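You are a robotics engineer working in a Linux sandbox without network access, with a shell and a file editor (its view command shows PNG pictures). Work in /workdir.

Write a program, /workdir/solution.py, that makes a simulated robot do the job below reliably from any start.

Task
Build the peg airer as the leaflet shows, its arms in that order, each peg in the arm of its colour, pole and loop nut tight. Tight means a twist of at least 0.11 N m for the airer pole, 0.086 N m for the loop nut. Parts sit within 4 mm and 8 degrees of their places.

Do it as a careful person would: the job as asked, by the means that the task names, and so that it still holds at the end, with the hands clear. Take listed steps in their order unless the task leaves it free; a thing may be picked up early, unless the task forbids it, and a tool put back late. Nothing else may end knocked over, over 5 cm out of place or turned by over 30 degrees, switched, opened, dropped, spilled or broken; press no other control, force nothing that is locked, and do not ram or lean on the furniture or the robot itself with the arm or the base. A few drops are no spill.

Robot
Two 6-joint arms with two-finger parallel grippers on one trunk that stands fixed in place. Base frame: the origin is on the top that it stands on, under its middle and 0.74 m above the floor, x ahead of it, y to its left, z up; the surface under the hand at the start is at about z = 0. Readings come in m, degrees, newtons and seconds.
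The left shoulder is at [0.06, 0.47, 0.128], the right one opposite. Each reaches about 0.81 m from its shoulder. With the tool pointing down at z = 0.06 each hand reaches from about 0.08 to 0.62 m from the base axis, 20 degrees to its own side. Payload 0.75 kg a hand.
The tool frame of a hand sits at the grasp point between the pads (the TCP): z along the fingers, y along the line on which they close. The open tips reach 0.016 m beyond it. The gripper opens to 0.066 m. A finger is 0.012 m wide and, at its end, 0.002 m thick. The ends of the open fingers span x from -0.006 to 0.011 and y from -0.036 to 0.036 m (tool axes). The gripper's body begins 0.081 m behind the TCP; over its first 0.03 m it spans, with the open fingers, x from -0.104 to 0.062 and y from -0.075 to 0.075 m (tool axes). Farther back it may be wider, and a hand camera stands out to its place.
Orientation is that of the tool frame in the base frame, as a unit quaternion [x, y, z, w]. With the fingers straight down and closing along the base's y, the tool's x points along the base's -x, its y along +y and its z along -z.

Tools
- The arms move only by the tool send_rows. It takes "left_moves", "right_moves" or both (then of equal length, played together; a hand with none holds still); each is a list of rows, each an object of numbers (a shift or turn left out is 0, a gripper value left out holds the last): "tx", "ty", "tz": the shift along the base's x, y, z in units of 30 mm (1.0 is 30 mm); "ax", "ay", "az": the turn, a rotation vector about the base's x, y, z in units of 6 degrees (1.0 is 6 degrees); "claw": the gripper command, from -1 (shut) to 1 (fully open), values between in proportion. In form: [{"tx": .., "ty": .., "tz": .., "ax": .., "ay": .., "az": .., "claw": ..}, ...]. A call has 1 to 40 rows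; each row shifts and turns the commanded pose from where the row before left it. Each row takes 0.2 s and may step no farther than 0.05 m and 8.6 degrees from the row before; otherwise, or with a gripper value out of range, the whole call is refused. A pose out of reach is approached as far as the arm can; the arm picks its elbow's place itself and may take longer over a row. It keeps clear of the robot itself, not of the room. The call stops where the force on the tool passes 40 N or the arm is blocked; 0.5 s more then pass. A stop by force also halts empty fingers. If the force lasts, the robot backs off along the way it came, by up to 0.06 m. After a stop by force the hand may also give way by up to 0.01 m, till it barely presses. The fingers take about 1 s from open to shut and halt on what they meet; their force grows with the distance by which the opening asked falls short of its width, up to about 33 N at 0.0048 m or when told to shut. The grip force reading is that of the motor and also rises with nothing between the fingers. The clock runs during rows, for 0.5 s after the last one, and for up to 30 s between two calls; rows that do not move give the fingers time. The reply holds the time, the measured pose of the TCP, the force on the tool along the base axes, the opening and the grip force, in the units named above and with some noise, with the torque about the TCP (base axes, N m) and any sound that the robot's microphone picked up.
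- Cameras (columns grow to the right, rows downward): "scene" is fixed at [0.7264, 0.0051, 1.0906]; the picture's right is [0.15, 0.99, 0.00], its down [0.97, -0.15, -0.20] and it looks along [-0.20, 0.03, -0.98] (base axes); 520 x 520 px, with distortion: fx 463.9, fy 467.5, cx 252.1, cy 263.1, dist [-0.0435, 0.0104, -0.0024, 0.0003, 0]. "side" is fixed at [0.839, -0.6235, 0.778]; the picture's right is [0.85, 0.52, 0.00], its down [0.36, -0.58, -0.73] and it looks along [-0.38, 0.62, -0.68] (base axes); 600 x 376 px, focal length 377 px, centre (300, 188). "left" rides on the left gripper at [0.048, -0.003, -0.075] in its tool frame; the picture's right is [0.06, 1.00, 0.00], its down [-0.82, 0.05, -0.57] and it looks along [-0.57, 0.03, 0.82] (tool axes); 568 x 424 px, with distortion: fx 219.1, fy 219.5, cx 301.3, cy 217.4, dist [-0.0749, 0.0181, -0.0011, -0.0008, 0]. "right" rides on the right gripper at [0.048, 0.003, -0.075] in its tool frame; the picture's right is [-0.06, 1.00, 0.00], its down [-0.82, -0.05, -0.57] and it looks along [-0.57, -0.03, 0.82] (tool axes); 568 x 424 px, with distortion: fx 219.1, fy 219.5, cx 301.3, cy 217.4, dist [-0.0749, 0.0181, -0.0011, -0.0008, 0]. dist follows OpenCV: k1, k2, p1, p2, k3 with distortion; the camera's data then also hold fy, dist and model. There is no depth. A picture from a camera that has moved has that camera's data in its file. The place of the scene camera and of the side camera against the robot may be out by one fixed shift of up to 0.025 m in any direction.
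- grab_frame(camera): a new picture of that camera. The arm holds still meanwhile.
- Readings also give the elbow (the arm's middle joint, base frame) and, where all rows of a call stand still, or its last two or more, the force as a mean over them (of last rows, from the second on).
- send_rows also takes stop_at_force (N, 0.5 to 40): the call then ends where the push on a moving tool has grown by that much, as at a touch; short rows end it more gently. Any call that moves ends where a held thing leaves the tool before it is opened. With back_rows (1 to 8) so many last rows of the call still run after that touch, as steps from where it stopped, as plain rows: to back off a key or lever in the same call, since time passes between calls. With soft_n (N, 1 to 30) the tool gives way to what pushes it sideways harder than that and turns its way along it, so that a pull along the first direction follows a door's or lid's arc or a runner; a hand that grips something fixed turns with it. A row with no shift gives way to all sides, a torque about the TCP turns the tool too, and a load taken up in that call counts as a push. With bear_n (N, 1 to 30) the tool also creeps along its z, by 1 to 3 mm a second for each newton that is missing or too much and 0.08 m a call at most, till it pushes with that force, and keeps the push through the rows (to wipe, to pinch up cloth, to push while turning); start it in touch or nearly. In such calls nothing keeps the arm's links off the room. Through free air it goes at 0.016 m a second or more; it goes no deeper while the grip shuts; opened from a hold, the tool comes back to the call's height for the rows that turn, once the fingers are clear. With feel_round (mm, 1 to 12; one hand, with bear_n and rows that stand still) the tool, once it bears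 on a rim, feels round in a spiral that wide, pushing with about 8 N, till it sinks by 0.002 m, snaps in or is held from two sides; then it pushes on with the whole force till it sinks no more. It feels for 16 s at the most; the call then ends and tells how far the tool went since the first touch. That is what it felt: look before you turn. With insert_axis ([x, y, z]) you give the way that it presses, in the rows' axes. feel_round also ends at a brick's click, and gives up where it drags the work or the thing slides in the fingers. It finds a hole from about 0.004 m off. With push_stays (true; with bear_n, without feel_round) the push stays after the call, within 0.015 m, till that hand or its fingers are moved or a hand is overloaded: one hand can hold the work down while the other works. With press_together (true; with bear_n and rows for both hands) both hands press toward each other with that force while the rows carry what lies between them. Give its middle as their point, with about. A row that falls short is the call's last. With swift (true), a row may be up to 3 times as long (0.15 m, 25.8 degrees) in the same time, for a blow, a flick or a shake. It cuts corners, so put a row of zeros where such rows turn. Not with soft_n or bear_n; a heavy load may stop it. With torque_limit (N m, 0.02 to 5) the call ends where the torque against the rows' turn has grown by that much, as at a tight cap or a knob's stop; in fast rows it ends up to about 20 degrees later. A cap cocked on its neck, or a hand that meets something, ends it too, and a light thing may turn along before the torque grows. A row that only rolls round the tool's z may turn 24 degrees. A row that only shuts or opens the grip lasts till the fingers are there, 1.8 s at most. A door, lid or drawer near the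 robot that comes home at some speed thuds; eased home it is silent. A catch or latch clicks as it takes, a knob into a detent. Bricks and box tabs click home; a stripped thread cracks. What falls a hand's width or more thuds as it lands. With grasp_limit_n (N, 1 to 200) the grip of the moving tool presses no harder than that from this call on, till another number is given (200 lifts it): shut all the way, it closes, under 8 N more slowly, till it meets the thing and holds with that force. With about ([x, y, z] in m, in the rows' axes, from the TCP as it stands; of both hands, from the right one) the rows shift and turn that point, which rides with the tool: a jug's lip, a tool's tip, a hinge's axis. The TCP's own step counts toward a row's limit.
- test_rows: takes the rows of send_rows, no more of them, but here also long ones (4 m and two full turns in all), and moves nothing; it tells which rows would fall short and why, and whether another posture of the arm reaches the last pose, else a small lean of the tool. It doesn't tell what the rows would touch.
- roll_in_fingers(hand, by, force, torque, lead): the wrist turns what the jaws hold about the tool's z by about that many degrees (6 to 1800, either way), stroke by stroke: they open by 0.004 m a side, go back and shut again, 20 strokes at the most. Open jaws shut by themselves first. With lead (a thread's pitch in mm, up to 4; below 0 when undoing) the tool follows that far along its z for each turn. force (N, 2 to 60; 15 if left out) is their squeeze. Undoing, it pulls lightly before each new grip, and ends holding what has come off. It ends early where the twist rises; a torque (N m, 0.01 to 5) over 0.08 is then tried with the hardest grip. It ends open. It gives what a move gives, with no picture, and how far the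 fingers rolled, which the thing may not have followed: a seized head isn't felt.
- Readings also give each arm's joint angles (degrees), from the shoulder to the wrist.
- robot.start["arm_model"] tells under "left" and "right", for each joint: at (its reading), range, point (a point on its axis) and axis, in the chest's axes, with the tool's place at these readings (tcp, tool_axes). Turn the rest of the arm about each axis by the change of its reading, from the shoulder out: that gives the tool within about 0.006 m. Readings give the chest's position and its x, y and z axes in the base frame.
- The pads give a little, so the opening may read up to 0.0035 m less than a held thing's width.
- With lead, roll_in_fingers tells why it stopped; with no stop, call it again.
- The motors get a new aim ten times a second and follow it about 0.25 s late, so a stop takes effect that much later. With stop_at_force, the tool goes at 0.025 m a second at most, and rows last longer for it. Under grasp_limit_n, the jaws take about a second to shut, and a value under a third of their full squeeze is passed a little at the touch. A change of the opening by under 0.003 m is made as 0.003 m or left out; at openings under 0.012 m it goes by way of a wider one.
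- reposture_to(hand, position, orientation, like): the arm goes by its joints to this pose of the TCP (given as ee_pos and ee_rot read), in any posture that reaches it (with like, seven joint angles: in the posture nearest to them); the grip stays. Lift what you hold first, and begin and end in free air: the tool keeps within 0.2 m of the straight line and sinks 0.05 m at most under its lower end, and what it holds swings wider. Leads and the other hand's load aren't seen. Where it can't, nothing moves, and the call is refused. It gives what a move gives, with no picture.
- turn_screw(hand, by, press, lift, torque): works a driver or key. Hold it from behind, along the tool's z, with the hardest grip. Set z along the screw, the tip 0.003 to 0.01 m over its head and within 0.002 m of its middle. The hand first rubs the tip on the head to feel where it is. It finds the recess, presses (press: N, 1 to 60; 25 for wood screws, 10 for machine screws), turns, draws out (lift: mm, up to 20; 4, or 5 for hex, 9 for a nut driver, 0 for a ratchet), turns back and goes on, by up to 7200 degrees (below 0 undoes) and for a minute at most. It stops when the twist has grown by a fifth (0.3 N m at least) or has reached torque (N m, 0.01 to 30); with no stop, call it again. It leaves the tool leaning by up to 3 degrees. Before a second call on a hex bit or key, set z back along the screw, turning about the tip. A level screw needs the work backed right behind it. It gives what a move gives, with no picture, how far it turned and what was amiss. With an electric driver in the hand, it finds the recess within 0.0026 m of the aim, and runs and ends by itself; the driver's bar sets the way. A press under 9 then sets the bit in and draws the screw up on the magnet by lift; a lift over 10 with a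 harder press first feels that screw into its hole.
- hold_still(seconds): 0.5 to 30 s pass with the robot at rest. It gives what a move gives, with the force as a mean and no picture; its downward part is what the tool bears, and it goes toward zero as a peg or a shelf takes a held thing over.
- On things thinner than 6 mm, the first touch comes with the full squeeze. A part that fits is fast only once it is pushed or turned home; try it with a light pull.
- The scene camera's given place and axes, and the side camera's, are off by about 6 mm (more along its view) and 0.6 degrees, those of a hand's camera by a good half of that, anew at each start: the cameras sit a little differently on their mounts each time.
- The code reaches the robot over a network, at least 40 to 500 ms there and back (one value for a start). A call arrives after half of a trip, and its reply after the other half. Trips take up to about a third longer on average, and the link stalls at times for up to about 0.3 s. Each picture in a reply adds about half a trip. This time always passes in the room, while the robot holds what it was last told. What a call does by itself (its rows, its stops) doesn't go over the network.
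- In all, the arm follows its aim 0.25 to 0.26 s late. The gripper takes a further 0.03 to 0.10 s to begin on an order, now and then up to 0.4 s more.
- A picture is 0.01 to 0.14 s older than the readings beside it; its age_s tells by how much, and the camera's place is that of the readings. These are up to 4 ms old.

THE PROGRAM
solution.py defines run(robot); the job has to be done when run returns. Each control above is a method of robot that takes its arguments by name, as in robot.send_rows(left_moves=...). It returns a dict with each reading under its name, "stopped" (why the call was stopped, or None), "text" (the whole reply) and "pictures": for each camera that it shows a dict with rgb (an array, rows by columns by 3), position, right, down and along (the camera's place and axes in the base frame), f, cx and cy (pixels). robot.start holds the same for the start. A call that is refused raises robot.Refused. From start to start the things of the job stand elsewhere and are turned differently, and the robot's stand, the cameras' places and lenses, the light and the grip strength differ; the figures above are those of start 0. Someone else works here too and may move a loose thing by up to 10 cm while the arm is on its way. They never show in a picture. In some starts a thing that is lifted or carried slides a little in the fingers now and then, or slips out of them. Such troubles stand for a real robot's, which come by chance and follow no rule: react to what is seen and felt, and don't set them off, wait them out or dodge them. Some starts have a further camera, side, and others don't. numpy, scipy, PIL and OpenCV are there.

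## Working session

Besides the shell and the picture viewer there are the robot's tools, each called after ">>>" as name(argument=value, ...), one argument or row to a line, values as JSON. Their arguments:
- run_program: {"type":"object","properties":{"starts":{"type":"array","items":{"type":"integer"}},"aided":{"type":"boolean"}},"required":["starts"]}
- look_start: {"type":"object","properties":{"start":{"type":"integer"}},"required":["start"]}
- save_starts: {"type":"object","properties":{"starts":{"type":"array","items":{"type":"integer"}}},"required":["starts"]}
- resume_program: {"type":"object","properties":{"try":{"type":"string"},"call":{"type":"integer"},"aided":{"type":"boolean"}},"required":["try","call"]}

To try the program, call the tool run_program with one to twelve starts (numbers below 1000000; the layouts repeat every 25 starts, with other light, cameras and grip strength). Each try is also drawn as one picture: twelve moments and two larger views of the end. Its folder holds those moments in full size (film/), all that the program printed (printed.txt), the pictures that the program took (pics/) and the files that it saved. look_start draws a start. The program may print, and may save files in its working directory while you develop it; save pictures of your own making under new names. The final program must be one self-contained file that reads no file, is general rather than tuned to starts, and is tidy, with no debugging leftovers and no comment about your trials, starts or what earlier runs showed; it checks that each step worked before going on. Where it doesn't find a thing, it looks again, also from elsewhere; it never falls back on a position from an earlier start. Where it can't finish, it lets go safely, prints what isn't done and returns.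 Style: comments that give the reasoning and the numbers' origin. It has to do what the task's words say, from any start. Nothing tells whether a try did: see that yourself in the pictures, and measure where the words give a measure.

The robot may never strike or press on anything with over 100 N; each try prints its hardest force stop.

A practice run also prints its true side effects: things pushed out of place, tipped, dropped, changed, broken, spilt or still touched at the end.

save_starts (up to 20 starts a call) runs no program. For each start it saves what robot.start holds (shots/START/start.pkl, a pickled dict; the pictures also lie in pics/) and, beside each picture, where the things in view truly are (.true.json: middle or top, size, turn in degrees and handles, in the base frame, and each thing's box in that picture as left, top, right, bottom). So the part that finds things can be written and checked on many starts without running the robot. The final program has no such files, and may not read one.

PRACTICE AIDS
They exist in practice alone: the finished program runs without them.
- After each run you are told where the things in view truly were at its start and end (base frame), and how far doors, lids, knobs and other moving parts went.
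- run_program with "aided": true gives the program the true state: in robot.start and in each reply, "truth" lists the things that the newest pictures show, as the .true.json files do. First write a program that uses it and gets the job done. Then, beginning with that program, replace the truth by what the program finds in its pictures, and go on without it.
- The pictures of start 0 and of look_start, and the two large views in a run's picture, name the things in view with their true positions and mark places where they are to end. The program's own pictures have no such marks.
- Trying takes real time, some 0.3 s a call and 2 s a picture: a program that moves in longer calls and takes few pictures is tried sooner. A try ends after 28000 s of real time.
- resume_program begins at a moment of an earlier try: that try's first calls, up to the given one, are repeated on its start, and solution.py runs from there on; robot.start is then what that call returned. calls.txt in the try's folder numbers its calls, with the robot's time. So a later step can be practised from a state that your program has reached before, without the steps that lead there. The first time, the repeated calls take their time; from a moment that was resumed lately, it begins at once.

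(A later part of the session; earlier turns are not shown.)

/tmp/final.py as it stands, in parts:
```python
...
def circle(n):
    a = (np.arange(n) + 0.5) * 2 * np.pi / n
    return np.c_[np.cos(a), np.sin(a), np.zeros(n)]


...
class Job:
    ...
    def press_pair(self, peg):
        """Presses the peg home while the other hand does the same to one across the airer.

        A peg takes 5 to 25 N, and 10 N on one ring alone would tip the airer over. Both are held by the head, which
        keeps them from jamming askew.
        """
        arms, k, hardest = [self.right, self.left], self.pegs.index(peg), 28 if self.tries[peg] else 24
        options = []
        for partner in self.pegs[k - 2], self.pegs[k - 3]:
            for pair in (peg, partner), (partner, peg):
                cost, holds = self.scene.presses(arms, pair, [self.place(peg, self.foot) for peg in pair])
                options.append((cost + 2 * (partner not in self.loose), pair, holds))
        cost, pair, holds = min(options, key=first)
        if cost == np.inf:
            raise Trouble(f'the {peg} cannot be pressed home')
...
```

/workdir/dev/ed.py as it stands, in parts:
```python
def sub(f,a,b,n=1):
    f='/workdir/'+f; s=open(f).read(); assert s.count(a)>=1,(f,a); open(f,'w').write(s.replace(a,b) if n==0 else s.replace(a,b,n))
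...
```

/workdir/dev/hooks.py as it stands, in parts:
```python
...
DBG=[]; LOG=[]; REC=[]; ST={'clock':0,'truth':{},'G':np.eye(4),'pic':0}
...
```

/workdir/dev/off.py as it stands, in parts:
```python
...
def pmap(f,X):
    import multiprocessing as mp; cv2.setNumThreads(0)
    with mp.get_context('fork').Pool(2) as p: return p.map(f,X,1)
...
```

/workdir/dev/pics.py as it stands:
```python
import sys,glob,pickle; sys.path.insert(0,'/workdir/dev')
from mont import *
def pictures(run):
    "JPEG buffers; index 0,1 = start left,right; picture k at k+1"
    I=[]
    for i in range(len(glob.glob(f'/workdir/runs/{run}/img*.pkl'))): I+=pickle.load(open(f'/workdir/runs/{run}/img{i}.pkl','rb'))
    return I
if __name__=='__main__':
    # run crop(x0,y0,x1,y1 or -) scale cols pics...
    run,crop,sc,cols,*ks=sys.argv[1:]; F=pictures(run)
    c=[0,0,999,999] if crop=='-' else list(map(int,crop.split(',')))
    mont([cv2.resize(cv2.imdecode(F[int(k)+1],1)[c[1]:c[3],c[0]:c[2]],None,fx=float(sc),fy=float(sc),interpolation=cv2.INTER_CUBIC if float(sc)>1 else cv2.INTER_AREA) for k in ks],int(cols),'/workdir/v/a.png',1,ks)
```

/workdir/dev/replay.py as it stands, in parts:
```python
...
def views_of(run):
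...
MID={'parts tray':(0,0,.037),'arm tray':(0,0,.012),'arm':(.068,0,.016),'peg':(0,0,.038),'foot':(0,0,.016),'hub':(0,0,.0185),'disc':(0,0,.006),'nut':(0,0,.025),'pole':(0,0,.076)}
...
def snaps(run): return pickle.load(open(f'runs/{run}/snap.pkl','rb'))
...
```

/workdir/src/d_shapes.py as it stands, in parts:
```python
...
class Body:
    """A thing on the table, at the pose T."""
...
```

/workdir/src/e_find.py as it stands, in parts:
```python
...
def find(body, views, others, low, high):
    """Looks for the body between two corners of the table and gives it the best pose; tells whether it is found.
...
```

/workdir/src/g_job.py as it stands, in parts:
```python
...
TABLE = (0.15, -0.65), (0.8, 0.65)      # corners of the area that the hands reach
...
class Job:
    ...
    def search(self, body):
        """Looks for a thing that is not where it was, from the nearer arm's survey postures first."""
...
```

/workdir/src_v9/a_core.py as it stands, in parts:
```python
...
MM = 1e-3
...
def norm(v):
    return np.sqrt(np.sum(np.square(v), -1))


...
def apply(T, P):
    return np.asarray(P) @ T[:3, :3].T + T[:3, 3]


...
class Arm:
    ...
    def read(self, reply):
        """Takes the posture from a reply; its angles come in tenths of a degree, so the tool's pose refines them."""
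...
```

```bash
cd /workdir && grep -l SCATTERED runs/*/log.txt; grep -l -i "scatter" /tmp/t*.py dev/*.py; ls dev; grep -c "SEARCH white" runs/04*/log.txt | grep -v ":0"; cat src/a_core.py
```

```text
runs/039_start104/log.txt
runs/039_start105/log.txt
runs/039_start112/log.txt
runs/039_start115/log.txt
dev/hooks.py
aid.py
ba.py
ba2.py
base0.py
dry.py
drydrop.py
ed.py
em.py
em2.py
ev_close.py
ev_find.py
ev_fit.py
ev_spot.py
ev_survey.py
exp_peg.py
final.py
hooks.py
mk.sh
mont.py
off.py
over.py
pics.py
plot.py
poses.pkl
replay.py
setup.py
survey_opt.py
tr.py
vis0.py
wall.py
x.sh
yaws.py
runs/040_start160/log.txt:6
runs/040_start164/log.txt:2
runs/041_start129/log.txt:3
runs/041_start130/log.txt:1
runs/041_start156/log.txt:1
runs/042_start203/log.txt:1
runs/043_start309/log.txt:5
runs/043_start313/log.txt:5
runs/043_start321/log.txt:1
runs/044_start405/log.txt:1
runs/044_start417/log.txt:1
runs/044_start418/log.txt:6
"""Builds the peg airer: pole, hub, five arms in the leaflet's order, clamp disc, loop nut, and a peg in each arm.

The parts fit with about half a millimetre to spare, while the arms' readings are several millimetres and degrees
off. So the hand cameras first survey the table, which calibrates each arm, shows the leaflet and locates everything.
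From then on each part is measured again from close by before it is taken, measured in the fingers together with the
place it goes to, felt into that place, and looked at once more. A step that fails is planned anew from what is seen.

Lengths are in metres and angles in degrees, unless said otherwise. A frame T is a 4 x 4 matrix, and a posture q holds
an arm's six joint angles. The airer's arms are called bars here, to tell them from the robot's.
"""
import collections
import contextlib
import functools
import itertools
import operator

import cv2
import numpy as np
from scipy.spatial import Delaunay, KDTree
from scipy.spatial.transform import Rotation

MM = 1e-3
DEG = np.pi / 180
X, Y, Z = np.eye(3)
first = operator.itemgetter(0)


# ---------------------------------------------------------------- frames

def rx(d):
    c, s = np.cos(d * DEG), np.sin(d * DEG)
    return np.array([[1, 0, 0], [0, c, -s], [0, s, c]])


def ry(d):
    c, s = np.cos(d * DEG), np.sin(d * DEG)
    return np.array([[c, 0, s], [0, 1, 0], [-s, 0, c]])


def rz(d):
    c, s = np.cos(d * DEG), np.sin(d * DEG)
    return np.array([[c, -s, 0], [s, c, 0], [0, 0, 1]])


def norm(v):
    return np.sqrt(np.sum(np.square(v), -1))


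def unit(v):
    """Vectors scaled to length 1, along the last axis."""
    return v / np.maximum(norm(v), 1e-12)[..., None]


def wrap(d, period=360):
    """The angle brought to within half a period of zero."""
    return (d + period / 2) % period - period / 2


def bearing(v):
    """The direction of a vector as seen from above."""
    return np.arctan2(v[1], v[0]) / DEG


def frame(p=(0, 0, 0), R=np.eye(3)):
    T = np.eye(4)
    T[:3, :3], T[:3, 3] = R, p
    return T


def inv(T):
    return frame(-T[:3, :3].T @ T[:3, 3], T[:3, :3].T)


def apply(T, P):
    return np.asarray(P) @ T[:3, :3].T + T[:3, 3]


def twist(x):
    """The frame of a shift x[:3] and a rotation vector x[3:]."""
    return frame(x[:3], cv2.Rodrigues(np.array(x[3:], float))[0])


def untwist(T):
    return np.r_[T[:3, 3], Rotation.from_matrix(T[:3, :3]).as_rotvec()]


def shifted(T, d):
    return frame(d) @ T


def between(A, B, t):
    """The frame a share t of the way from A to B."""
    turn = Rotation.from_matrix(B[:3, :3] @ A[:3, :3].T).as_rotvec()
    return frame(A[:3, 3] + (B[:3, 3] - A[:3, 3]) * t, cv2.Rodrigues(turn * t)[0] @ A[:3, :3])


def apart(A, B):
    """Distance (m) and angle (degrees) between two frames."""
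    d = untwist(inv(A) @ B)
    return norm(d[:3]), norm(d[3:]) / DEG


def swings(pivot, turn, angles):
    """The moves that turn things about an axis of the pivot frame (turn: rx, ry or rz) by each of the angles."""
    return [pivot @ frame(R=turn(angle)) @ inv(pivot) for angle in angles]


def pointing(heading, lean=0, roll=0):
    """Tool axes with the fingers down, their tips swung out by lean toward heading, the camera underneath."""
    return rz(heading) @ ry(180 - lean) @ rz(roll)


# ---------------------------------------------------------------- the arms

# Links and joint ranges, as in the robot's arm model; the elbow sits 60 mm off the upper arm's line.
UPPER_ARM, FOREARM, HAND = np.array([0.05955, 0, 0.3]), 0.3, 0.1997
LOWEST = np.array([-175, -104, 2, -175, -105, -175.])
HIGHEST = np.array([175, 70, 178, 175, 126, 175.])
# How far each joint stops short of its aim through friction (degrees), and how much torque it gives per degree beyond
# that (N m); both are measured by comparing aims with readings.
PLAY = np.array([0.15, 1.3, 0.3, 0.12, 0.35, 0.33])
STIFFNESS = np.array([3.5, 3.8, 4.5, 1.6, 2.8, 1.6])
# Degrees per row at which the soft joints still follow without swinging.
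PACE = np.array([4.5, 4.5, 6, 11, 11, 11])
JOINT = np.eye(6)
OPEN = 0.066


class Trouble(Exception):
    """A step cannot be done, or did not work."""


def burden(q):
    """The factor on each joint's play and sag: the shoulder's grow with the moment of the arm's weight.

    The upper arm has 1.8 times the forearm's share in that moment, and its line lies 11 degrees off the joint's zero.
    """
    moment = 1.8 * np.sin((q[1] + 11) * DEG) + np.sin((q[1] + q[2]) * DEG)
    return np.array([1, (abs(moment) + 0.5) / 2.8, 1, 1, 1, 1])


class Arm:
    """One arm: its kinematics, its calibration, what it holds, and moves that allow for its soft joints.

    Moves are planned in joint angles, where friction and sag are simple, and only then turned into rows.
    """

    def __init__(self, robot, name, reply):
        self.robot, self.name = robot, name
        self.sign = -1 if name == 'left' else 1
        self.shoulder = np.array([0.06, -0.47 * self.sign, 0.128])
        self.other = None
        self.cal = np.zeros(17)             # see CAL_SPREAD
        self.mount = None                   # the camera's frame on the tool, as its pictures give it
        self.load = self.grip = None        # the body in the fingers, and by which of its grips
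        self.source = None                  # where the pads were when they took it
        self.gripped = self.held = None     # its frame in the tool's: as it was taken, and as last seen
        self.chances = 0                    # tries left at setting it in with this hold
        self.retreat = None                 # the shift that takes the hand back to free air
        self.sag = np.array([0, 1.5, 0, 0, 0.3, 0])     # degrees by which weight bends each joint; learnt on the way
        self.way = np.zeros(6)              # which way each joint last turned, from -1 to 1
        self.read(reply)
        self.aim = self.q                   # the posture that is commanded

    def chain(self, q):
        """The uncalibrated tool frame in a posture, with a point on each joint's axis and those axes."""
        R0 = rz(q[0])
        R1 = R0 @ ry(q[1])
        R2 = R1 @ ry(q[2])
        R3 = R2 @ rz(q[3])
        R = R3 @ ry(q[4]) @ rz(q[5])
        elbow = self.shoulder + R1 @ UPPER_ARM
        wrist = elbow + R2[:, 2] * FOREARM
        pivots = np.array([self.shoulder, self.shoulder, elbow, wrist, wrist, wrist])
        axes = np.array([Z, R1[:, 1], R2[:, 1], R3[:, 2], R3[:, 1], R[:, 2]])
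        return frame(wrist + R[:, 2] * HAND, R), pivots, axes

    def nominal(self, q):
        return self.chain(q)[0]

    def stand(self, cal):
        """How the arm's base is truly shifted and tilted."""
        return frame(self.shoulder) @ twist(np.r_[cal[:5], 0]) @ frame(-self.shoulder)

    def tool(self, q=None, cal=None):
        """The true tool frame, by default in the present posture."""
        q, cal = self.q if q is None else q, self.cal if cal is None else cal
        return self.stand(cal) @ self.nominal(q + cal[5:11] / DEG)

    def camera(self, q, cal=None):
        cal = self.cal if cal is None else cal
        return self.tool(q, cal) @ self.mount @ twist(cal[11:])

    def joints(self, T, reach=0.604):
        """The posture, elbow up, that puts the true tool at T, or None. Stretched out, the wrist is 0.606 m away."""
        T = inv(self.stand(self.cal)) @ T
        w = T[:3, 3] - T[:3, 2] * HAND - self.shoulder
        if not 0.22 < norm(w) < reach:
            return None
        upper, crook = norm(UPPER_ARM), np.arctan2(UPPER_ARM[0], UPPER_ARM[2])
        bend = np.arccos((w @ w - upper ** 2 - FOREARM ** 2) / (2 * upper * FOREARM))
        lift = np.arctan2(norm(w[:2]), w[2]) - np.arctan2(FOREARM * np.sin(bend), upper + FOREARM * np.cos(bend))
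        M = (rz(bearing(w)) @ ry((lift + bend) / DEG)).T @ T[:3, :3]
        q = np.array([bearing(w), (lift - crook) / DEG, (bend + crook) / DEG, bearing(M[:2, 2]),
                      np.arccos(min(M[2, 2], 1)) / DEG, bearing(M[2, :2] * [-1, 1])])
        both = np.array([q, q - self.cal[5:11] / DEG])
        return both[1] if np.all((both > LOWEST + 3) & (both < HIGHEST - 3)) else None

    def raised(self, T, height):
        """The tool frame T raised by that height, and leant as far as it takes to stay well within reach."""
        across = np.cross(unit((T[:3, 3] - self.shoulder) * [1, 1, 0]), Z)
        for lean in range(0, 60, 2):
            above = frame(T[:3, 3] + height * Z, cv2.Rodrigues(across * lean * DEG)[0] @ T[:3, :3])
            if norm(apply(above, -HAND * Z) - self.shoulder) < 0.59:
                break
        return above

    def read(self, reply):
        """Takes the posture from a reply; its angles come in tenths of a degree, so the tool's pose refines them."""
        self.reply = reply
        s = self.sign
        # The third of the seven angles is fixed, and the left arm's rolls count the other way round.
        q = np.array(reply[self.name + '_joint angles'])[[0, 1, 3, 4, 5, 6]] * [s, 1, 1, s, 1, s]
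        T, pivots, axes = self.chain(q)
        turn = Rotation.from_quat(reply[self.name + '_ee_rot']) * Rotation.from_matrix(T[:3, :3].T)
        # Least squares, each reading weighed by its rounding: 0.1 mm, 0.001 rad and 0.03 degrees.
        miss = np.r_[(reply[self.name + '_ee_pos'] - T[:3, 3]) / 1e-4, turn.as_rotvec() / 1e-3, np.zeros(6)]
        J = np.r_[np.cross(axes, T[:3, 3] - pivots).T * DEG / 1e-4, axes.T * DEG / 1e-3, np.eye(6) / 0.03]
        self.q = q + np.linalg.lstsq(J, miss, rcond=None)[0]
        self.width = reply[self.name + '_gripper_width']

    def send(self, rows):
        """Plays rows, 40 to a call, and raises Trouble where the arm is stopped or its load slips."""
        for i in range(0, len(rows), 40):
            try:
                self.read(self.robot.send_rows(**{self.name + '_moves': rows[i:i + 40]}))
                text = self.reply['text']
                stopped = self.reply['stopped'] or 'now the measured' in text or 'out of reach' in text
            except self.robot.Refused:
                stopped = True
            if stopped:
                note('STOP', self.reply['stopped'], self.reply['text'].split('clock')[0])
                # A stop resets what is commanded, for both arms.
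                for arm in self, self.other:
                    arm.read(self.reply)
                    arm.anchor()
            if self.has_slipped():
                body, self.load = self.load, None
                if self.jaws(0) > 3 * MM:
                    self.load = body
                    raise Trouble(f'the {body} slid down to a thinner part')
                body.T, body.strayed = frame(self.tool()[:3, 3] * [1, 1, 0]), True
                raise Trouble(f'the {body} left the fingers')
            if stopped:
                raise Trouble(f'the {self.name} arm was stopped')

    def has_slipped(self):
        """Whether the fingers have closed further on the load than the pads' give explains."""
        return self.load and self.width < self.grip.width - 6 * MM

    def steer(self, aims, rest=0, most=8.4):
        """Commands these postures in turn, in rows just within the limits of 50 mm and 8.6 degrees, then rests."""
        rows = []
        for aim in aims:
            A, B = self.nominal(self.aim), self.nominal(aim)
            shift, turn = B[:3, 3] - A[:3, 3], Rotation.from_matrix(B[:3, :3] @ A[:3, :3].T).as_rotvec(degrees=True)
            n = int(max(norm(shift) / 0.048, norm(turn) / most)) + 1
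            rows += [dict(zip(('tx', 'ty', 'tz', 'ax', 'ay', 'az'), (np.r_[shift / 0.03, turn / 6] / n).tolist()))] * n
            self.aim = aim
        self.send(rows + [{'tx': 0.0}] * rest)

    def roll(self, degrees, lowering=0):
        """Rolls the wrist, after a lowering. A pure roll may take 24 degrees a row; a long one goes by its middle."""
        shares = [0] * bool(np.any(lowering)) + [0.5] * bool(abs(degrees) > 90) + [1]
        self.steer([self.aim + lowering + JOINT[5] * degrees * share for share in shares], most=23.9)

    def aims(self, path):
        """What to command so that the joints truly follow the path: ahead by their play, and up by their sag."""
        if any(q is None for q in path):
            raise Trouble(f'the {self.name} arm does not reach')
        aims, before = [], self.q
        for q in path:
            self.way = np.clip(self.way + (q - before) / 0.1, -1, 1)
            aims.append(q + (self.way * PLAY - self.sag) * burden(q))
            before = q
        return aims

    def follow(self, path):
        """Moves along a path of postures, and puts most of the error at its end down to sag."""
        self.steer(self.aims(path), 2)
        self.sag += 0.7 * np.clip(self.q - path[-1], -1.5, 1.5) * burden(self.q)

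    def anchor(self):
        """Makes the commanded pose known by setting it outright, where the arm is; rows only ever add to it."""
        self.aim = self.q - self.sag * burden(self.q)
        T = self.nominal(self.aim)
        try:
            self.read(self.robot.reposture_to(hand=self.name, position=T[:3, 3].tolist(),
                                              orientation=Rotation.from_matrix(T[:3, :3]).as_quat().tolist(),
                                              like=list(self.reply[self.name + '_joint angles'])))
        except self.robot.Refused:
            self.aim = self.q
        self.way = np.zeros(6)

    def travel(self, path):
        """Moves through free air along a path of postures, easing in and out so that nothing swings."""
        rows = np.r_[0, np.cumsum(np.max(abs(np.diff(path, axis=0)) / PACE, 1))]
        n = int(1.5 * rows[-1]) + 2
        t = np.arange(1, n + 1) / n
        eased = rows[-1] * (t - 0.7 * np.sin(2 * np.pi * t) / (2 * np.pi))
        self.follow(np.transpose([np.interp(eased, rows, angles) for angles in np.transpose(path)]))
        if max(abs(self.q - path[-1])) > 12:
            self.anchor()
            raise Trouble(f'the {self.name} arm did not get there')

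    def line(self, T, step=0.012):
        """Moves the tool straight to T, at 60 mm a second."""
        here = self.tool()
        distance, angle = apart(here, T)
        n = int(max(distance / step, angle / 5)) + 1
        path = [self.joints(between(here, T, k / n)) for k in range(1, n + 1)]
        if any(q is None for q in path) or abs(np.diff([self.q] + path, axis=0)).max() > 25:
            note('  line', self.q, *path)
            raise Trouble(f'the {self.name} arm cannot follow a line')
        self.follow(path)

    def joint_step(self, shift, turn=(0, 0, 0)):
        """The change of posture that gives a small shift and turn (radians) of the tool."""
        T, pivots, axes = self.chain(self.q)
        return np.linalg.solve(np.r_[np.cross(axes, T[:3, 3] - pivots).T, axes.T] * DEG, np.r_[shift, turn])

    def lowering(self, depth, way=None):
        """The change of aim that lowers the tool by the shoulder alone, first taking up most of that joint's play.

        The shoulder sticks over about 20 mm of height, the other joints over 1 to 3 mm. So fine moves set the height
        with it and then leave it alone. With way 0 its aim is left in the middle of the play, so that it doesn't press.
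        """
        step = depth / norm(self.tool()[:2, 3] - self.shoulder[:2]) / DEG
        way = np.sign(step) if way is None else way
        slack = (way - self.way[1]) * PLAY * burden(self.q) * 0.85
        self.way[1] = way
        return JOINT[1] * (slack + step)

    def sink(self, depth):
        self.steer([self.aim + self.lowering(depth)], 1)

    def settle(self, point, place, across=1.1 * MM, height=2 * MM):
        """Nudges a point of the tool to a place, till the readings show it there; the limits widen if that drags on."""
        idle = np.zeros(3)
        for k in range(12):
            here = apply(self.tool(), point)
            miss, patience = place - here, max(1, k / 3)
            if abs(miss[2]) > height * np.sqrt(patience):
                step = 0.7 * miss * Z
                self.sink(-step[2])
            elif norm(miss[:2]) > across * patience:
                step = 0.7 * miss * [1, 1, 0]
                self.steer([self.aim + self.joint_step(step)], 1)
            else:
                break
            # Nudges that come to nothing add up to a push; more than the shoulder's play means an obstacle.
            idle += step - (apply(self.tool(), point) - here)
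            if norm(idle) > 0.025:
                raise Trouble(f'the {self.name} hand is held up')
        note('  settle', k, (apply(self.tool(), point) - place) / MM)

    def seat(self, point, place, rim, floor, press=7 * MM, widest=7 * MM):
        """Lowers a point of the tool onto a place by feel, and tells whether it came to rest on something.

        The point is at height rim where the parts first meet, and at floor where they sit. The force readings are too
        rough for this, so touch is told by the point lagging behind its aim by press, at about 1 N a millimetre. If
        that happens above the floor, the hand circles ever wider, up to widest, till the part drops in.
        """
        here = apply(self.tool(), point)
        place, bottom = np.array(place[:2]), place[2] - 10 * MM
        wanted = here[2]
        radius, phase, offset = 0, 0, np.zeros(3)
        per_metre = JOINT[1] / norm(here[:2] - self.shoulder[:2]) / DEG
        slack = self.lowering(0.1 * MM)
        for _ in range(90):
            inside = here[2] < rim - 4 * MM
            stalled = here[2] - wanted > press
            if here[2] < bottom or stalled and (here[2] < floor + 2.5 * MM or radius > widest):
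                break
            if inside:
                # Once the parts engage, they know better than the camera where the axis is.
                place += 0.3 * (here[:2] - place)
            aim = self.aim + slack + self.joint_step(np.r_[place - here[:2], 0] * (0.25 if stalled else 0.5))
            slack = 0
            if stalled:
                # The spiral grows by about 0.8 mm a turn, less than the 1 mm of play that it looks for.
                radius = max(radius + 0.25 * MM, 1.5 * MM)
                aims = []
                for _ in range(2):
                    phase += 55
                    aim = aim + self.joint_step(rz(phase) @ X * radius - offset)
                    offset = rz(phase) @ X * radius
                    aims.append(aim)
            else:
                aim, radius, offset = aim - self.joint_step(offset), 0, np.zeros(3)
                # Long steps while nothing can be in the way, short ones near the rim and the floor.
                room = min(wanted, here[2]) - (floor if inside else rim)
                if room > 14 * MM and here[2] - wanted < 3 * MM:
                    wanted -= 6 * MM
                    aims = [aim + self.joint_step(-6 * MM * Z * k / 2) for k in (1, 2)]
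                else:
                    wanted -= 2.5 * MM
                    aims = [aim + per_metre * 2.5 * MM]
            self.steer(aims)
            here = apply(self.tool(), point)
            wanted = min(wanted, here[2])
            trace(here[:2] - place, here[2] - rim, radius)
        note('  seat', traced(), 'floor', (floor - rim) / MM)
        # Take the push off, lest the hand jump when it lets go.
        self.steer([self.aim - per_metre * (here[2] - wanted) - self.joint_step(offset)])
        return stalled

    def pressing(self, point):
        """A function that bears down with a given force on what the point touches, and returns the point's height."""
        aim, start = self.aim + self.lowering(0.1 * MM), apply(self.tool(), point)
        per_metre = JOINT[1] / norm(start[:2] - self.shoulder[:2]) / DEG

        def bear(force):
            _, pivots, axes = self.chain(self.q)
            here = apply(self.tool(), point)
            aim[:] += self.joint_step(0.5 * (start - here) * [1, 1, 0])
            # Each joint is aimed ahead by its share of the force, so the push is straight down. A small circle shakes
            # off the friction that would turn it aside; it is narrowed where a stretched arm would be too stiff.
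            loaded = aim + per_metre * (start - here)[2] - np.cross(axes, here - pivots)[:, 2] * force / STIFFNESS
            shakes = [self.joint_step(offset) for offset in circle(6) * 1.5 * MM]
            self.steer([loaded + shake / max(1, max(abs(shake)) / 0.5) for shake in shakes] + [loaded])
            note('    bear', self.name, force, (apply(self.tool(), point) - start) / MM, self.reply[self.name + '_ft_force'])
            return apply(self.tool(), point)[2]
        return bear

    def jaws(self, width):
        self.send([{'claw': float(np.clip(2 * width / OPEN - 1, -1, 1))}])
        return self.width

    def pinch(self, body, width):
        """Shuts the fingers on a body of that width; the pads give by up to 3.5 mm, and a slanted body reads wider."""
        if not -4.5 * MM < self.jaws(0) - width < 3.5 * MM:
            raise Trouble(f'the fingers missed the {body}')
        note('  grip', body, self.width / MM)
```

```bash
cd /workdir && cat > /tmp/t32.py <<'E'
exec(open('/workdir/dev/replay.py').read())
if sys.argv[1]=='old':
    for _f in sorted(glob.glob('src_v9/*.py')): exec(compile(open(_f).read(),_f,'exec'))
note=lambda *a:0
def one(run):
    V=views_of(run); S=snaps(run); G=S[-1]['G']
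    k0=int([l for l in open(f'runs/{run}/log.txt') if 'SCATTERED' in l][0].split()[2][1:])
    W=V[k0+1:]; T={}; [T.update(v.truth) for v in W]
    things=[Body(*t) for t in S[-1]['things']]; out=[]
    for b in things:
        if b.colour!='white': continue
        t=next((t for n,t in T.items() if n.endswith(b.kind)),None)
        for name,views in (('all',W),('left4',[v for v in W if v.arm.name=='left'][::3]),('right4',[v for v in W if v.arm.name=='right'][::3])):
            DBG.clear(); T0=b.T; ok=find(b,views,[x for x in things if x.colour!='white' or x is b],*TABLE)
            out.append(f"{b.kind} {name} {ok} {None if not t or not ok else ((apply(G@b.T,MID[b.kind])-t['centre'])/MM).round(0)} tilt {t and t['tilt']} {[d[1] for d in DBG]}"); b.T=T0
    return run+'\n  '+'\n  '.join(out)
for o in pmap(one,['039_start104','039_start105','039_start112','039_start115']): print(o)
E
time python3 /tmp/t32.py new > /tmp/new.txt 2>&1;  python3 /tmp/t32.py old > /tmp/old.txt 2>&1; paste -d'\n' /tmp/new.txt /tmp/old.txt | cut -c1-150
```

```text
039_start104
039_start104
  hub all True [ 0. -1. -2.] tilt 0 [0.97]
  hub all True [ 0. -1. -2.] tilt 0 [0.97]
  hub left4 True [ 0. -1. -1.] tilt 0 [0.91, 0.15, 0.2]
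  hub left4 True [ 0. -1. -1.] tilt 0 [0.91, 0.14, 0.12]
  hub right4 False None tilt 0 [0.13, 0.07, 0.12]
  hub right4 False None tilt 0 [0.08, 0.11, 0.12]
  pole all True [ 1. -1. -2.] tilt 80 [0.29, 0.39, 0.29, 0.79, 0.87, 0.69]
  pole all True [ 1. -1. -2.] tilt 80 [0.28, 0.39, 0.28, 0.79, 0.88, 0.6]
  pole left4 True [ 0. -1. -3.] tilt 80 [0.34, 0.27, 0.16, 0.81, 0.78, 0.67]
  pole left4 True [ 0. -1. -3.] tilt 80 [0.34, 0.13, 0.13, 0.82, 0.79, 0.66]
  pole right4 False None tilt 80 [0.15, 0.17, 0.25, 0.72, 0.75, 0.42]
  pole right4 False None tilt 80 [0.2, 0.19, 0.02, 0.72, 0.47, 0.78]
  nut all False None tilt 0 [0.38, 0.37, 0.21, 0.7, 0.27, 0.27]
  nut all False None tilt 0 [0.35, 0.3, 0.21, 0.38, 0.32, 0.34]
  nut left4 True [-0. -1. -0.] tilt 0 [0.92, 0.24, 0.14]
  nut left4 True [-0. -1. -0.] tilt 0 [0.93, 0.22, 0.12]
  nut right4 False None tilt 0 [0.26, 0.23, 0.36, 0.28, 0.38, 0.36]
  nut right4 False None tilt 0 [0.28, 0.27, 0.13, 0.71, 0.22, 0.36]
039_start105
039_start105
  hub all True [ 1. -1. -1.] tilt 0 [0.98]
  hub all True [ 1. -1. -1.] tilt 0 [0.98]
  hub left4 True [ 1. -1. -1.] tilt 0 [0.94, 0.07]
  hub left4 True [ 1. -1. -1.] tilt 0 [0.94, 0.09]
  hub right4 False None tilt 0 [0.08, 0.06, 0.11]
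  hub right4 False None tilt 0 [0.07, 0.08, 0.11]
  pole all True [ 1.  0. -2.] tilt 90 [0.44, 0.46, 0.43, 0.85, 0.69, 0.6]
  pole all True [ 1.  0. -2.] tilt 90 [0.42, 0.45, 0.41, 0.85, 0.69, 0.6]
  pole left4 True [ 1.  0. -1.] tilt 90 [0.18, 0.03, 0.37, 0.82, 0.69, 0.61]
  pole left4 True [ 1.  0. -2.] tilt 90 [0.16, 0.03, 0.36, 0.83, 0.69, 0.61]
  pole right4 False None tilt 90 [0.17, 0.02, 0.24, 0.42, 0.55, 0.56]
  pole right4 False None tilt 90 [0.18, 0.0, 0.22, 0.57, 0.5, 0.18]
  nut all True [ 0. -0. -0.] tilt 0 [0.39, 0.9, 0.25]
  nut all True [ 0. -0.  0.] tilt 0 [0.36, 0.87, 0.25]
  nut left4 True [ 0. -0.  0.] tilt 0 [0.29, 0.28, 0.87]
  nut left4 True [ 0. -0.  0.] tilt 0 [0.3, 0.27, 0.84]
  nut right4 False None tilt 0 [0.24, 0.12, 0.28, 0.28, 0.15, 0.32]
  nut right4 False None tilt 0 [0.22, 0.12, 0.26, 0.75, 0.16, 0.27]
039_start112
039_start112
  hub all True [ 0. -1. -1.] tilt 0 [0.91, 0.18]
  hub all True [ 0. -1. -1.] tilt 0 [0.9]
  hub left4 True [-0. -1. -1.] tilt 0 [0.78, 0.17, 0.1]
  hub left4 True [-0. -1. -1.] tilt 0 [0.78, 0.12, 0.1]
  hub right4 False None tilt 0 [0.17, 0.13, 0.29]
  hub right4 False None tilt 0 [0.16, 0.11, 0.11]
  pole all True [ 0. -1. -0.] tilt 0 [0.31, 0.92, 0.21]
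  pole all True [ 0. -1. -0.] tilt 0 [0.3, 0.92, 0.33]
  pole left4 True [ 0. -0. -0.] tilt 0 [0.86, 0.34, 0.16]
  pole left4 True [ 0. -0. -0.] tilt 0 [0.84, 0.35, 0.16]
  pole right4 False None tilt 0 [0.25, 0.2, 0.24, 0.44, 0.47, 0.48]
  pole right4 False None tilt 0 [0.16, 0.22, 0.22, 0.42, 0.65, 0.5]
  nut all True [-0. -0.  0.] tilt 69 [0.46, 0.46, 0.47, 0.8, 0.43, 0.58]
  nut all True [-0. -0.  1.] tilt 69 [0.5, 0.43, 0.46, 0.8, 0.33, 0.55]
  nut left4 True [-0. -0.  0.] tilt 69 [0.38, 0.27, 0.19, 0.85, 0.29, 0.39]
  nut left4 True [-0. -0.  1.] tilt 69 [0.38, 0.35, 0.21, 0.88, 0.34, 0.35]
  nut right4 True [ -43. -524.  -13.] tilt 69 [0.3, 0.41, 0.54, 0.63, 0.25, 0.23]
  nut right4 True [ -43. -524.  -13.] tilt 69 [0.37, 0.3, 0.36, 0.83, 0.63, 0.32]
039_start115
039_start115
  hub all False None tilt 153 [0.37, 0.12, 0.09]
  hub all False None tilt 153 [0.33, 0.06, 0.05]
  hub left4 False None tilt 153 [0.25, 0.14]
  hub left4 False None tilt 153 [0.21, 0.14]
  hub right4 False None tilt 153 [0.33, 0.08, 0.09]
  hub right4 False None tilt 153 [0.26, 0.09, 0.08]
  pole all True [ 0.  0. -2.] tilt 90 [0.45, 0.18, 0.3, 0.86, 0.61, 0.54]
  pole all True [ 0.  0. -2.] tilt 90 [0.44, 0.28, 0.22, 0.86, 0.72, 0.41]
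  pole left4 True [-0. -0. -2.] tilt 90 [0.17, 0.03, 0.03, 0.84, 0.7, 0.57]
  pole left4 True [-0. -0. -2.] tilt 90 [0.21, 0.03, 0.03, 0.84, 0.71, 0.56]
  pole right4 False None tilt 90 [0.38, 0.03, 0.4, 0.55, 0.46, 0.44]
  pole right4 False None tilt 90 [0.39, 0.03, 0.38, 0.74, 0.48, 0.4]
  nut all True [-0. -1.  1.] tilt 99 [0.33, 0.38, 0.49, 0.98, 0.32, 0.3]
  nut all True [-0. -0.  1.] tilt 99 [0.37, 0.52, 0.28, 0.97, 0.31, 0.44]
  nut left4 True [-0. -1.  1.] tilt 99 [0.45, 0.22, 0.18, 0.96, 0.29, 0.32]
  nut left4 True [-0. -1.  1.] tilt 99 [0.45, 0.24, 0.17, 0.95, 0.27, 0.33]
  nut right4 False None tilt 99 [0.28, 0.25, 0.25, 0.4, 0.29, 0.27]
  nut right4 False None tilt 99 [0.27, 0.29, 0.22, 0.42, 0.34, 0.16]
real	0m40.506s
user	1m15.345s
sys	0m0.851s
```

```bash
cd /workdir && grep -B14 -A3 "STOP" runs/044_start406/log.txt runs/044_start422/log.txt -h | cut -c1-170; python3 - <<'E'
import glob,re,numpy as np,collections
F=collections.defaultdict(list)
for f in glob.glob('runs/044*/log.txt'):
    for l in open(f):
        m=re.search(r'bear (\w+) (\d+) \[(.*?)\] \[(.*?)\]',l)
        if m: F[int(m[2])].append(np.r_[eval('['+m[4]+']')])
for k in sorted(F):
    a=np.array(F[k]); print(k,len(a),'|F|',np.percentile(np.linalg.norm(a,axis=1),[10,50,90,100]).round(),'fz',np.percentile(a[:,2],[10,50,90,100]).round())
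E
grep -h "home?" runs/044*/log.txt | awk '{print $7}' | sort -n | uniq -c | tr '\n' ';' | sed 's/  */ /g'
```

```text
1394 c868 p118 bear left 4 [-0.09 0.08 -0.89] [1.1, -2.4, 10.3]
1394 c868 p118 proud [10.1 10. ] [0.0243, 0.0243]
1396 c869 p118 bear right 8 [ 0.4 0.4 -10.2] [-2.1, -1.1, 6.4]
1398 c870 p118 bear left 8 [-0.3 0.1 -3.4] [0.7, 0.1, 10.7]
1398 c870 p118 proud [1.4 7.6] [0.0243, 0.0243]
1400 c871 p118 bear right 12 [ 0.8 0.8 -12.5] [-6.3, -5.7, 12.2]
1402 c872 p118 bear left 12 [-0.3 0. -8.9] [1.9, -3.0, 12.9]
1402 c872 p118 proud [-0.8 2. ] [0.0243, 0.0243]
1404 c873 p118 bear right 16 [ 0.8 0.6 -12.8] [3.1, 2.8, 20.7]
1406 c874 p118 bear left 16 [ -0.4 0.6 -10. ] [-1.1, 2.7, 20.1]
1406 c874 p118 proud [-1.2 0.9] [0.0243, 0.0243]
1408 c875 p118 bear right 20 [ 0.9 0.4 -13.4] [6.0, 7.4, 27.1]
1410 c876 p118 bear left 20 [ -0.7 0.8 -11.1] [0.7, 1.4, 26.9]
1410 c876 p118 proud [-1.8 -0.2] [0.0243, 0.0243]
1412 c877 p118 STOP stopped in row 4 (right hand): the force on the tool passed its limit at 40 N (the readings are from after the stop); the commanded pose is now the me
1414 c879 p118 TROUBLE the right arm was stopped
1422 c885 p118 press blue peg red peg [4.2 4.1 4.2 inf] [35, 45]
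1434 c889 p119 votes -2 6.0 5.0
--
1466 c906 p120 proud [8.4 0.1] [0.0246, 0.0243]
1468 c907 p120 bear right 8 [-0.4 0.3 -6.7] [0.5, -0.1, 9.6]
1470 c908 p120 bear left 8 [ 0.4 -0.4 -1.8] [-2.4, 1.3, 10.2]
1470 c908 p120 proud [ 4.7 -0.4] [0.0246, 0.0243]
1472 c909 p120 bear right 12 [ -0.4 0.3 -12. ] [-1.9, -3.6, 13.1]
1474 c910 p120 bear left 12 [ 0.1 -0.7 -1.8] [-8.7, 7.6, 12.2]
1474 c910 p120 proud [-0.63 -0.44] [0.0243, 0.0243]
1476 c911 p120 bear right 16 [ -0.7 0.6 -12.7] [-1.0, -1.1, 18.5]
1478 c912 p120 bear left 16 [ 0.3 -0.7 -2.1] [0.8, -1.1, 19.9]
1478 c912 p120 proud [-1.3 -0.8] [0.0243, 0.0243]
1480 c913 p120 bear right 20 [ -1.1 0.6 -13.5] [-0.7, -2.5, 22.9]
1482 c914 p120 bear left 20 [ 0.7 -0.3 -2.8] [-4.0, 4.2, 21.6]
1482 c914 p120 proud [-2.2 -1.4] [0.0246, 0.0243]
1484 c915 p120 bear right 19 [ -1.1 0.6 -13.3] [-5.3, -7.1, 18.5]
1486 c916 p120 STOP stopped in row 4 (left hand): the force on the tool passed its limit at 40 N (the readings are from after the stop); the commanded pose is now the mea
1487 c918 p120 TROUBLE the left arm was stopped
1496 c924 p120 press red peg green peg [4.1 4.3 4. inf] [45, 25]
1509 c928 p121 votes 2 40.82 39.27
--
1434 c862 p123 bear left 4 [ 0.3 0.7 -1.1] [-1.2, 1.9, 4.5]
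1434 c862 p123 proud [8.5 1.4] [0.0244, 0.0242]
1436 c863 p123 bear right 8 [ 0.2 0.4 -11.7] [-7.4, -8.3, 4.7]
1438 c864 p123 bear left 8 [ 0.2 0.9 -1.9] [-1.6, 1.6, 12.4]
1438 c864 p123 proud [-0.08 0.58] [0.0244, 0.0242]
1440 c865 p123 bear right 12 [ 0.3 1.1 -12.6] [-10.7, -11.3, 10.2]
1442 c866 p123 bear left 12 [ 0.3 0.9 -1.9] [-3.4, 2.4, 16.6]
1442 c866 p123 proud [-1. 0.5] [0.0244, 0.0242]
1444 c867 p123 bear right 16 [ 0.6 1.7 -13. ] [3.1, 2.8, 19.6]
1446 c868 p123 bear left 16 [-0. 0.7 -2.1] [-2.6, 2.0, 23.5]
1446 c868 p123 proud [-1.4 0.3] [0.0244, 0.0242]
1448 c869 p123 bear right 20 [ 0.5 0.6 -13.4] [2.7, 2.1, 24.3]
1450 c870 p123 bear left 20 [ 0.1 0.8 -2.2] [-0.9, 3.0, 24.1]
1450 c870 p123 proud [-1.8 0.2] [0.0244, 0.0242]
1452 c871 p123 STOP stopped in row 6 (right hand): the force on the tool passed its limit at 40 N (the readings are from after the stop); the commanded pose is now the me
1453 c873 p123 TROUBLE the right arm was stopped
1461 c879 p123 press blue peg red peg [4.2 4. 4.2 6.1] [25, 35]
1473 c883 p124 votes -2 11.94 11.75
3 2 |F| [7. 8. 8. 9.] fz [2. 3. 4. 5.]
4 76 |F| [ 5.  7. 13. 21.] fz [ 1.  5. 10. 13.]
7 4 |F| [10. 12. 17. 20.] fz [ 6. 10. 12. 12.]
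8 74 |F| [ 8. 11. 14. 19.] fz [ 6.  9. 12. 16.]
11 20 |F| [14. 15. 17. 19.] fz [11. 14. 17. 19.]
12 72 |F| [11. 15. 19. 25.] fz [10. 13. 18. 20.]
15 17 |F| [18. 19. 22. 30.] fz [15. 18. 22. 24.]
16 52 |F| [16. 19. 23. 26.] fz [15. 19. 22. 26.]
19 10 |F| [20. 23. 26. 26.] fz [18. 22. 26. 26.]
20 37 |F| [21. 24. 28. 29.] fz [19. 24. 27. 28.]
24 15 |F| [25. 27. 29. 30.] fz [24. 27. 29. 29.]
 1 -0.4; 1 -0.39; 1 -0.35; 1 -0.33; 1 -0.07; 2 -0.06; 1 0.07; 1 0.11; 1 0.13; 1 0.14; 1 0.21; 1 0.24; 1 0.26; 1 0.3; 1 0.33; 1 0.35; 1 0.39; 1 0.41; 1 0.44; 1 0.45; 1 0.49; 1 0.5; 1 0.51; 1 0.53; 1 0.54; 1 0.55; 1 0.56; 1 0.57; 4 0.59; 1 0.6; 2 0.62; 3 0.64; 2 0.65; 3 0.67; 1 0.74; 3 0.75; 1 0.77; 4 0.78; 1 0.79; 2 0.8; 1 0.81; 2 0.82; 1 0.83; 2 0.86; 1 0.87; 2 0.88; 2 0.92; 1 0.93; 1 0.99; 3 1.0; 3 1.01; 2 1.02; 4 1.03; 3 1.07; 1 1.08; 1 1.09; 1 1.12; 1 1.15; 1 1.16; 2 1.17; 1 1.19; 2 1.2; 1 1.21; 2 1.22; 1 1.26; 1 1.27; 1 1.28; 1 1.29; 1 1.3; 2 1.31; 1 1.32; 1 1.34; 1 1.38; 1 1.41; 2 1.42; 3 1.43; 3 1.44; 1 1.46; 1 1.47; 1 1.48; 3 1.49; 1 1.5; 1 1.52; 1 1.54; 1 1.55; 2 1.56; 3 1.57; 2 1.58; 1 1.61; 1 1.63; 1 1.69; 1 1.71; 2 1.73; 2 1.74; 1 1.77; 1 1.79; 1 1.82; 1 1.86; 1 1.9; 1 1.94; 1 2.19; 1 2.22; 1 2.28;
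```

```bash
cd /workdir && python3 - <<'E'
import glob,re,numpy as np,collections
for f in sorted(glob.glob('runs/04[34]*/log.txt')):
    P=[];cur=None
    for l in open(f):
        if re.search(r' press \w+ peg',l): cur=[];P.append(cur)
        m=re.search(r'proud \[(.*?)\]',l)
        if m: cur.append(list(map(float,m[1].split())))
    out=[]
    for p in P:
        if not p: continue
        p=np.array(p)
        for k in (0,1):
            if p[0,k]>4:
                i=np.argmax(p[:,k]<2.5) if (p[:,k]<2.5).any() else -2
                out.append(f"{4*(i+1)}:{p[-1,k]:.1f}@{4*len(p)}")
    print(f[5:17],*out)
E
grep -h "home?" runs/04[12]*/log.txt | head -5; grep -h -A3 "home?" runs/042*/log.txt | grep -E "home|true" | head -40 | cut -c1-150
```

```text
043_start301 12:-1.4@20 8:-2.1@20 12:-3.3@16 12:-2.2@16 12:-3.1@20
043_start302 12:-3.1@20 12:-3.6@20 16:-2.2@20 12:-3.5@20 8:-2.2@16
043_start303 8:-1.3@16 8:-2.3@16 8:-1.7@16 16:-2.4@20
043_start307 12:-4.3@20 12:-5.0@24 12:-4.4@24
043_start308 12:-3.1@16 12:-3.4@16 12:-2.5@16
043_start309
043_start310 12:-2.0@20 12:-3.6@16
043_start311 8:-3.7@24 8:-1.2@24 12:-3.2@24 8:-2.1@24 12:-3.2@20
043_start313
043_start319 12:-2.6@20 12:-1.5@20 12:-3.8@24 16:-1.4@24
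043_start320 8:-3.5@20 8:-3.6@20 12:-3.8@20 8:-3.7@16
043_start321 8:-4.6@20 12:-3.6@20 12:-2.9@20 16:-3.7@20 12:-2.8@16
044_start400 12:-0.9@24 12:-1.0@24 12:-2.4@24 12:-1.8@24 16:-3.5@24
044_start404 8:-2.9@24 12:-2.4@16 12:-2.7@16 12:-3.4@16
044_start405 12:-2.8@16 16:-4.1@24 16:-2.3@24 16:-2.9@20
044_start406 8:-1.8@20 12:-0.2@20 12:-2.2@20 8:-2.7@24 12:-1.2@24
044_start412 12:-2.8@20 12:-2.3@20 16:-2.6@20 12:-4.3@20 8:-3.4@16
044_start414 12:-4.6@24 16:-4.3@24 12:-2.5@16
044_start415 12:-2.9@20 12:-1.7@20 8:-5.3@16 8:-2.6@16 12:-2.5@16
044_start416 12:-2.4@24 12:-1.8@24 12:-2.1@20 12:-1.7@20 8:-3.8@24
044_start417 8:-2.1@20 16:-2.1@20 8:-1.6@20 12:-2.4@20 8:-2.0@20
044_start418
044_start422 8:-1.8@20 12:-4.2@24 8:-2.4@20 12:-2.4@20
044_start423 12:-3.0@20 8:-2.4@16 8:-1.9@16 12:-2.1@20
1599 c931 p133 home? red peg 1.26 0.38
1602 c933 p134 home? green peg 1.16 0.79
1666 c974 p139 home? pink peg 1.42 2.98
1669 c976 p140 home? yellow peg 1.92 1.41
1733 c1015 p145 home? blue peg 0.97 1.3
1528 c874 p123 home? red peg 0.8 1.42
1531 c876 p124 home? green peg 1.6 1.98
1531 c878 p126 true (0.122, 0) (0.132, 0) (0.122, 0) (0.132, 0) 0
1595 c914 p129 home? pink peg 1.32 3.74
1598 c916 p130 home? yellow peg 0.58 0.56
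1598 c918 p132 true (0.122, 0) (0.132, 0) (0.122, 0) (0.132, 0) 0
1668 c958 p135 home? blue peg 0.57 0.59
1671 c960 p136 home? yellow peg 0.47 0.62
1671 c962 p138 true (0.122, 1) (0.132, 0) (0.122, 0) (0.132, 0) 0
1696 c969 p141 home? red peg 0.31 0.74
1696 c969 p141 home? yellow peg 0.56 1.16
1696 c969 p141 home? blue peg 0.67 1.92
1779 c996 p145 home? red peg 0.32 1.68
1779 c996 p145 home? yellow peg 0.78 0.95
1779 c996 p145 home? blue peg 0.26 1.28
1865 c1027 p150 home? red peg 0.14 1.93
1865 c1027 p150 home? yellow peg 1.05 1.3
1865 c1027 p150 home? blue peg 0.97 1.93
1467 c884 p120 home? red peg 0.82 1.32
1470 c886 p121 home? green peg 0.8 0.96
1470 c888 p123 true (0.122, 0) (0.132, 0) (0.122, 0) (0.132, 0) 0
1617 c959 p133 home? yellow peg 0.52 0.54
1617 c961 p135 true (0.122, 0) (0.132, 0) (0.122, 0) (0.132, 0) 0
1689 c1000 p138 home? blue peg 0.52 1.38
1691 c1002 p139 home? yellow peg 0.43 0.27
1691 c1004 p141 true (0.123, 3) (0.132, 0) (0.122, 0) (0.132, 0) 0
1811 c1057 p150 home? pink peg 1.35 1.44
1814 c1059 p151 home? green peg 1.84 1.2
1814 c1061 p153 true (0.122, 0) (0.132, 0) (0.122, 0) (0.132, 0) 0
1840 c1068 p156 home? red peg 1.12 1.37
1840 c1068 p156 home? yellow peg 0.98 0.41
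1840 c1068 p156 home? green peg -0.2 0.38
1840 c1068 p156 home? blue peg 1.36 1.79
1840 c1068 p156 home? pink peg 0.51 4.06
1937 c1087 p164 home? red peg 1.03 1.5
1937 c1087 p164 home? yellow peg 1.26 0.26
1937 c1087 p164 home? green peg -0.19 1.03
1937 c1087 p164 home? blue peg 1.38 1.79
1937 c1087 p164 home? pink peg 1.23 2.44
2034 c1106 p172 home? red peg 0.99 1.3
```

```bash
cd /workdir && cp -r src src_v10 && python3 - <<'E'
exec(open('/workdir/dev/ed.py').read())
sub(G,"28 if self.tries[peg] else 24","28 if self.tries[peg] else 20")
sub(G,"""Both are held by the head, which
        keeps them from jamming askew.""","""Both are held by the head, which
        keeps them from jamming askew. The push grows in steps, and only a second try goes to the top of that range.""")
sub(A,"""            # off the friction that would turn it aside; it is narrowed where a stretched arm would be too stiff.
""","""            # off the friction that would turn it aside; it is narrowed where a stretched arm would be too stiff, and
            # under a hard push, to which it may add 10 N.
""")
sub(A,"circle(6) * 1.5 * MM]","circle(6) * min(1.5, (32 - force) / 10) * MM]")
E
python3 dev/final.py /tmp/final_test.py; cat dev/final.py; cat dev/mk.sh; time python3 dev/dry.py 108 120 2>&1 | tail -20 | cut -c1-200
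```

```text
2248 lines; long: []
"Writes the final solution.py: src without the logging lines."
import glob,re,ast,sys
L=''.join(open(f).read() for f in sorted(glob.glob('/workdir/src/*.py'))).split('\n')
s='\n'.join(l for l in L if not re.match(r'\s*(if [^:]*: )?(note|spy|peek|trace|note_fit|DBG\.append)\(',l))
ast.parse(s); left=re.findall(r'\b(note|spy|peek|traced?|DBG|ST|note_fit)[(.\[]',s); assert not left,left
open(sys.argv[1] if len(sys.argv)>1 else '/workdir/solution.py','w').write(s)
print(s.count('\n'),'lines; long:',[(i+1,len(l)) for i,l in enumerate(s.split('\n')) if len(l)>120])
#!/bin/sh
cd /workdir; cat src/*.py dev/hooks.py > solution.py; [ -n "$1" ] && echo "LIMIT=$1" >> solution.py; [ -n "$2" ] && echo "MODES=$2" >> solution.py; python3 -c "import solution"
The white pole is screwed down with 0.30 N m.
The white nut is screwed down with 0.30 N m.
The white pole is screwed down with 0.30 N m.
The white nut is screwed down with 0.30 N m.
108 t28 OK via 0 ['press blue peg red peg [4.58 4.47 4.54  inf] [35, 45]', 'press pink peg yellow peg [ inf 2.99  inf 5.64] [25, 25]', 'press pink peg green peg [ inf 6.53  inf 4.98] [25, 25]']
120 t43 OK via 1 ['press red peg green peg [3.77 4.17 3.71  inf] [45, 25]', 'press pink peg yellow peg [ inf 2.99  inf 3.25] [25, 25]', 'press blue peg yellow peg [5.25  inf 6.16 5.75] [35, 25]']
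real	0m42.965s
user	1m10.343s
sys	0m0.466s
```

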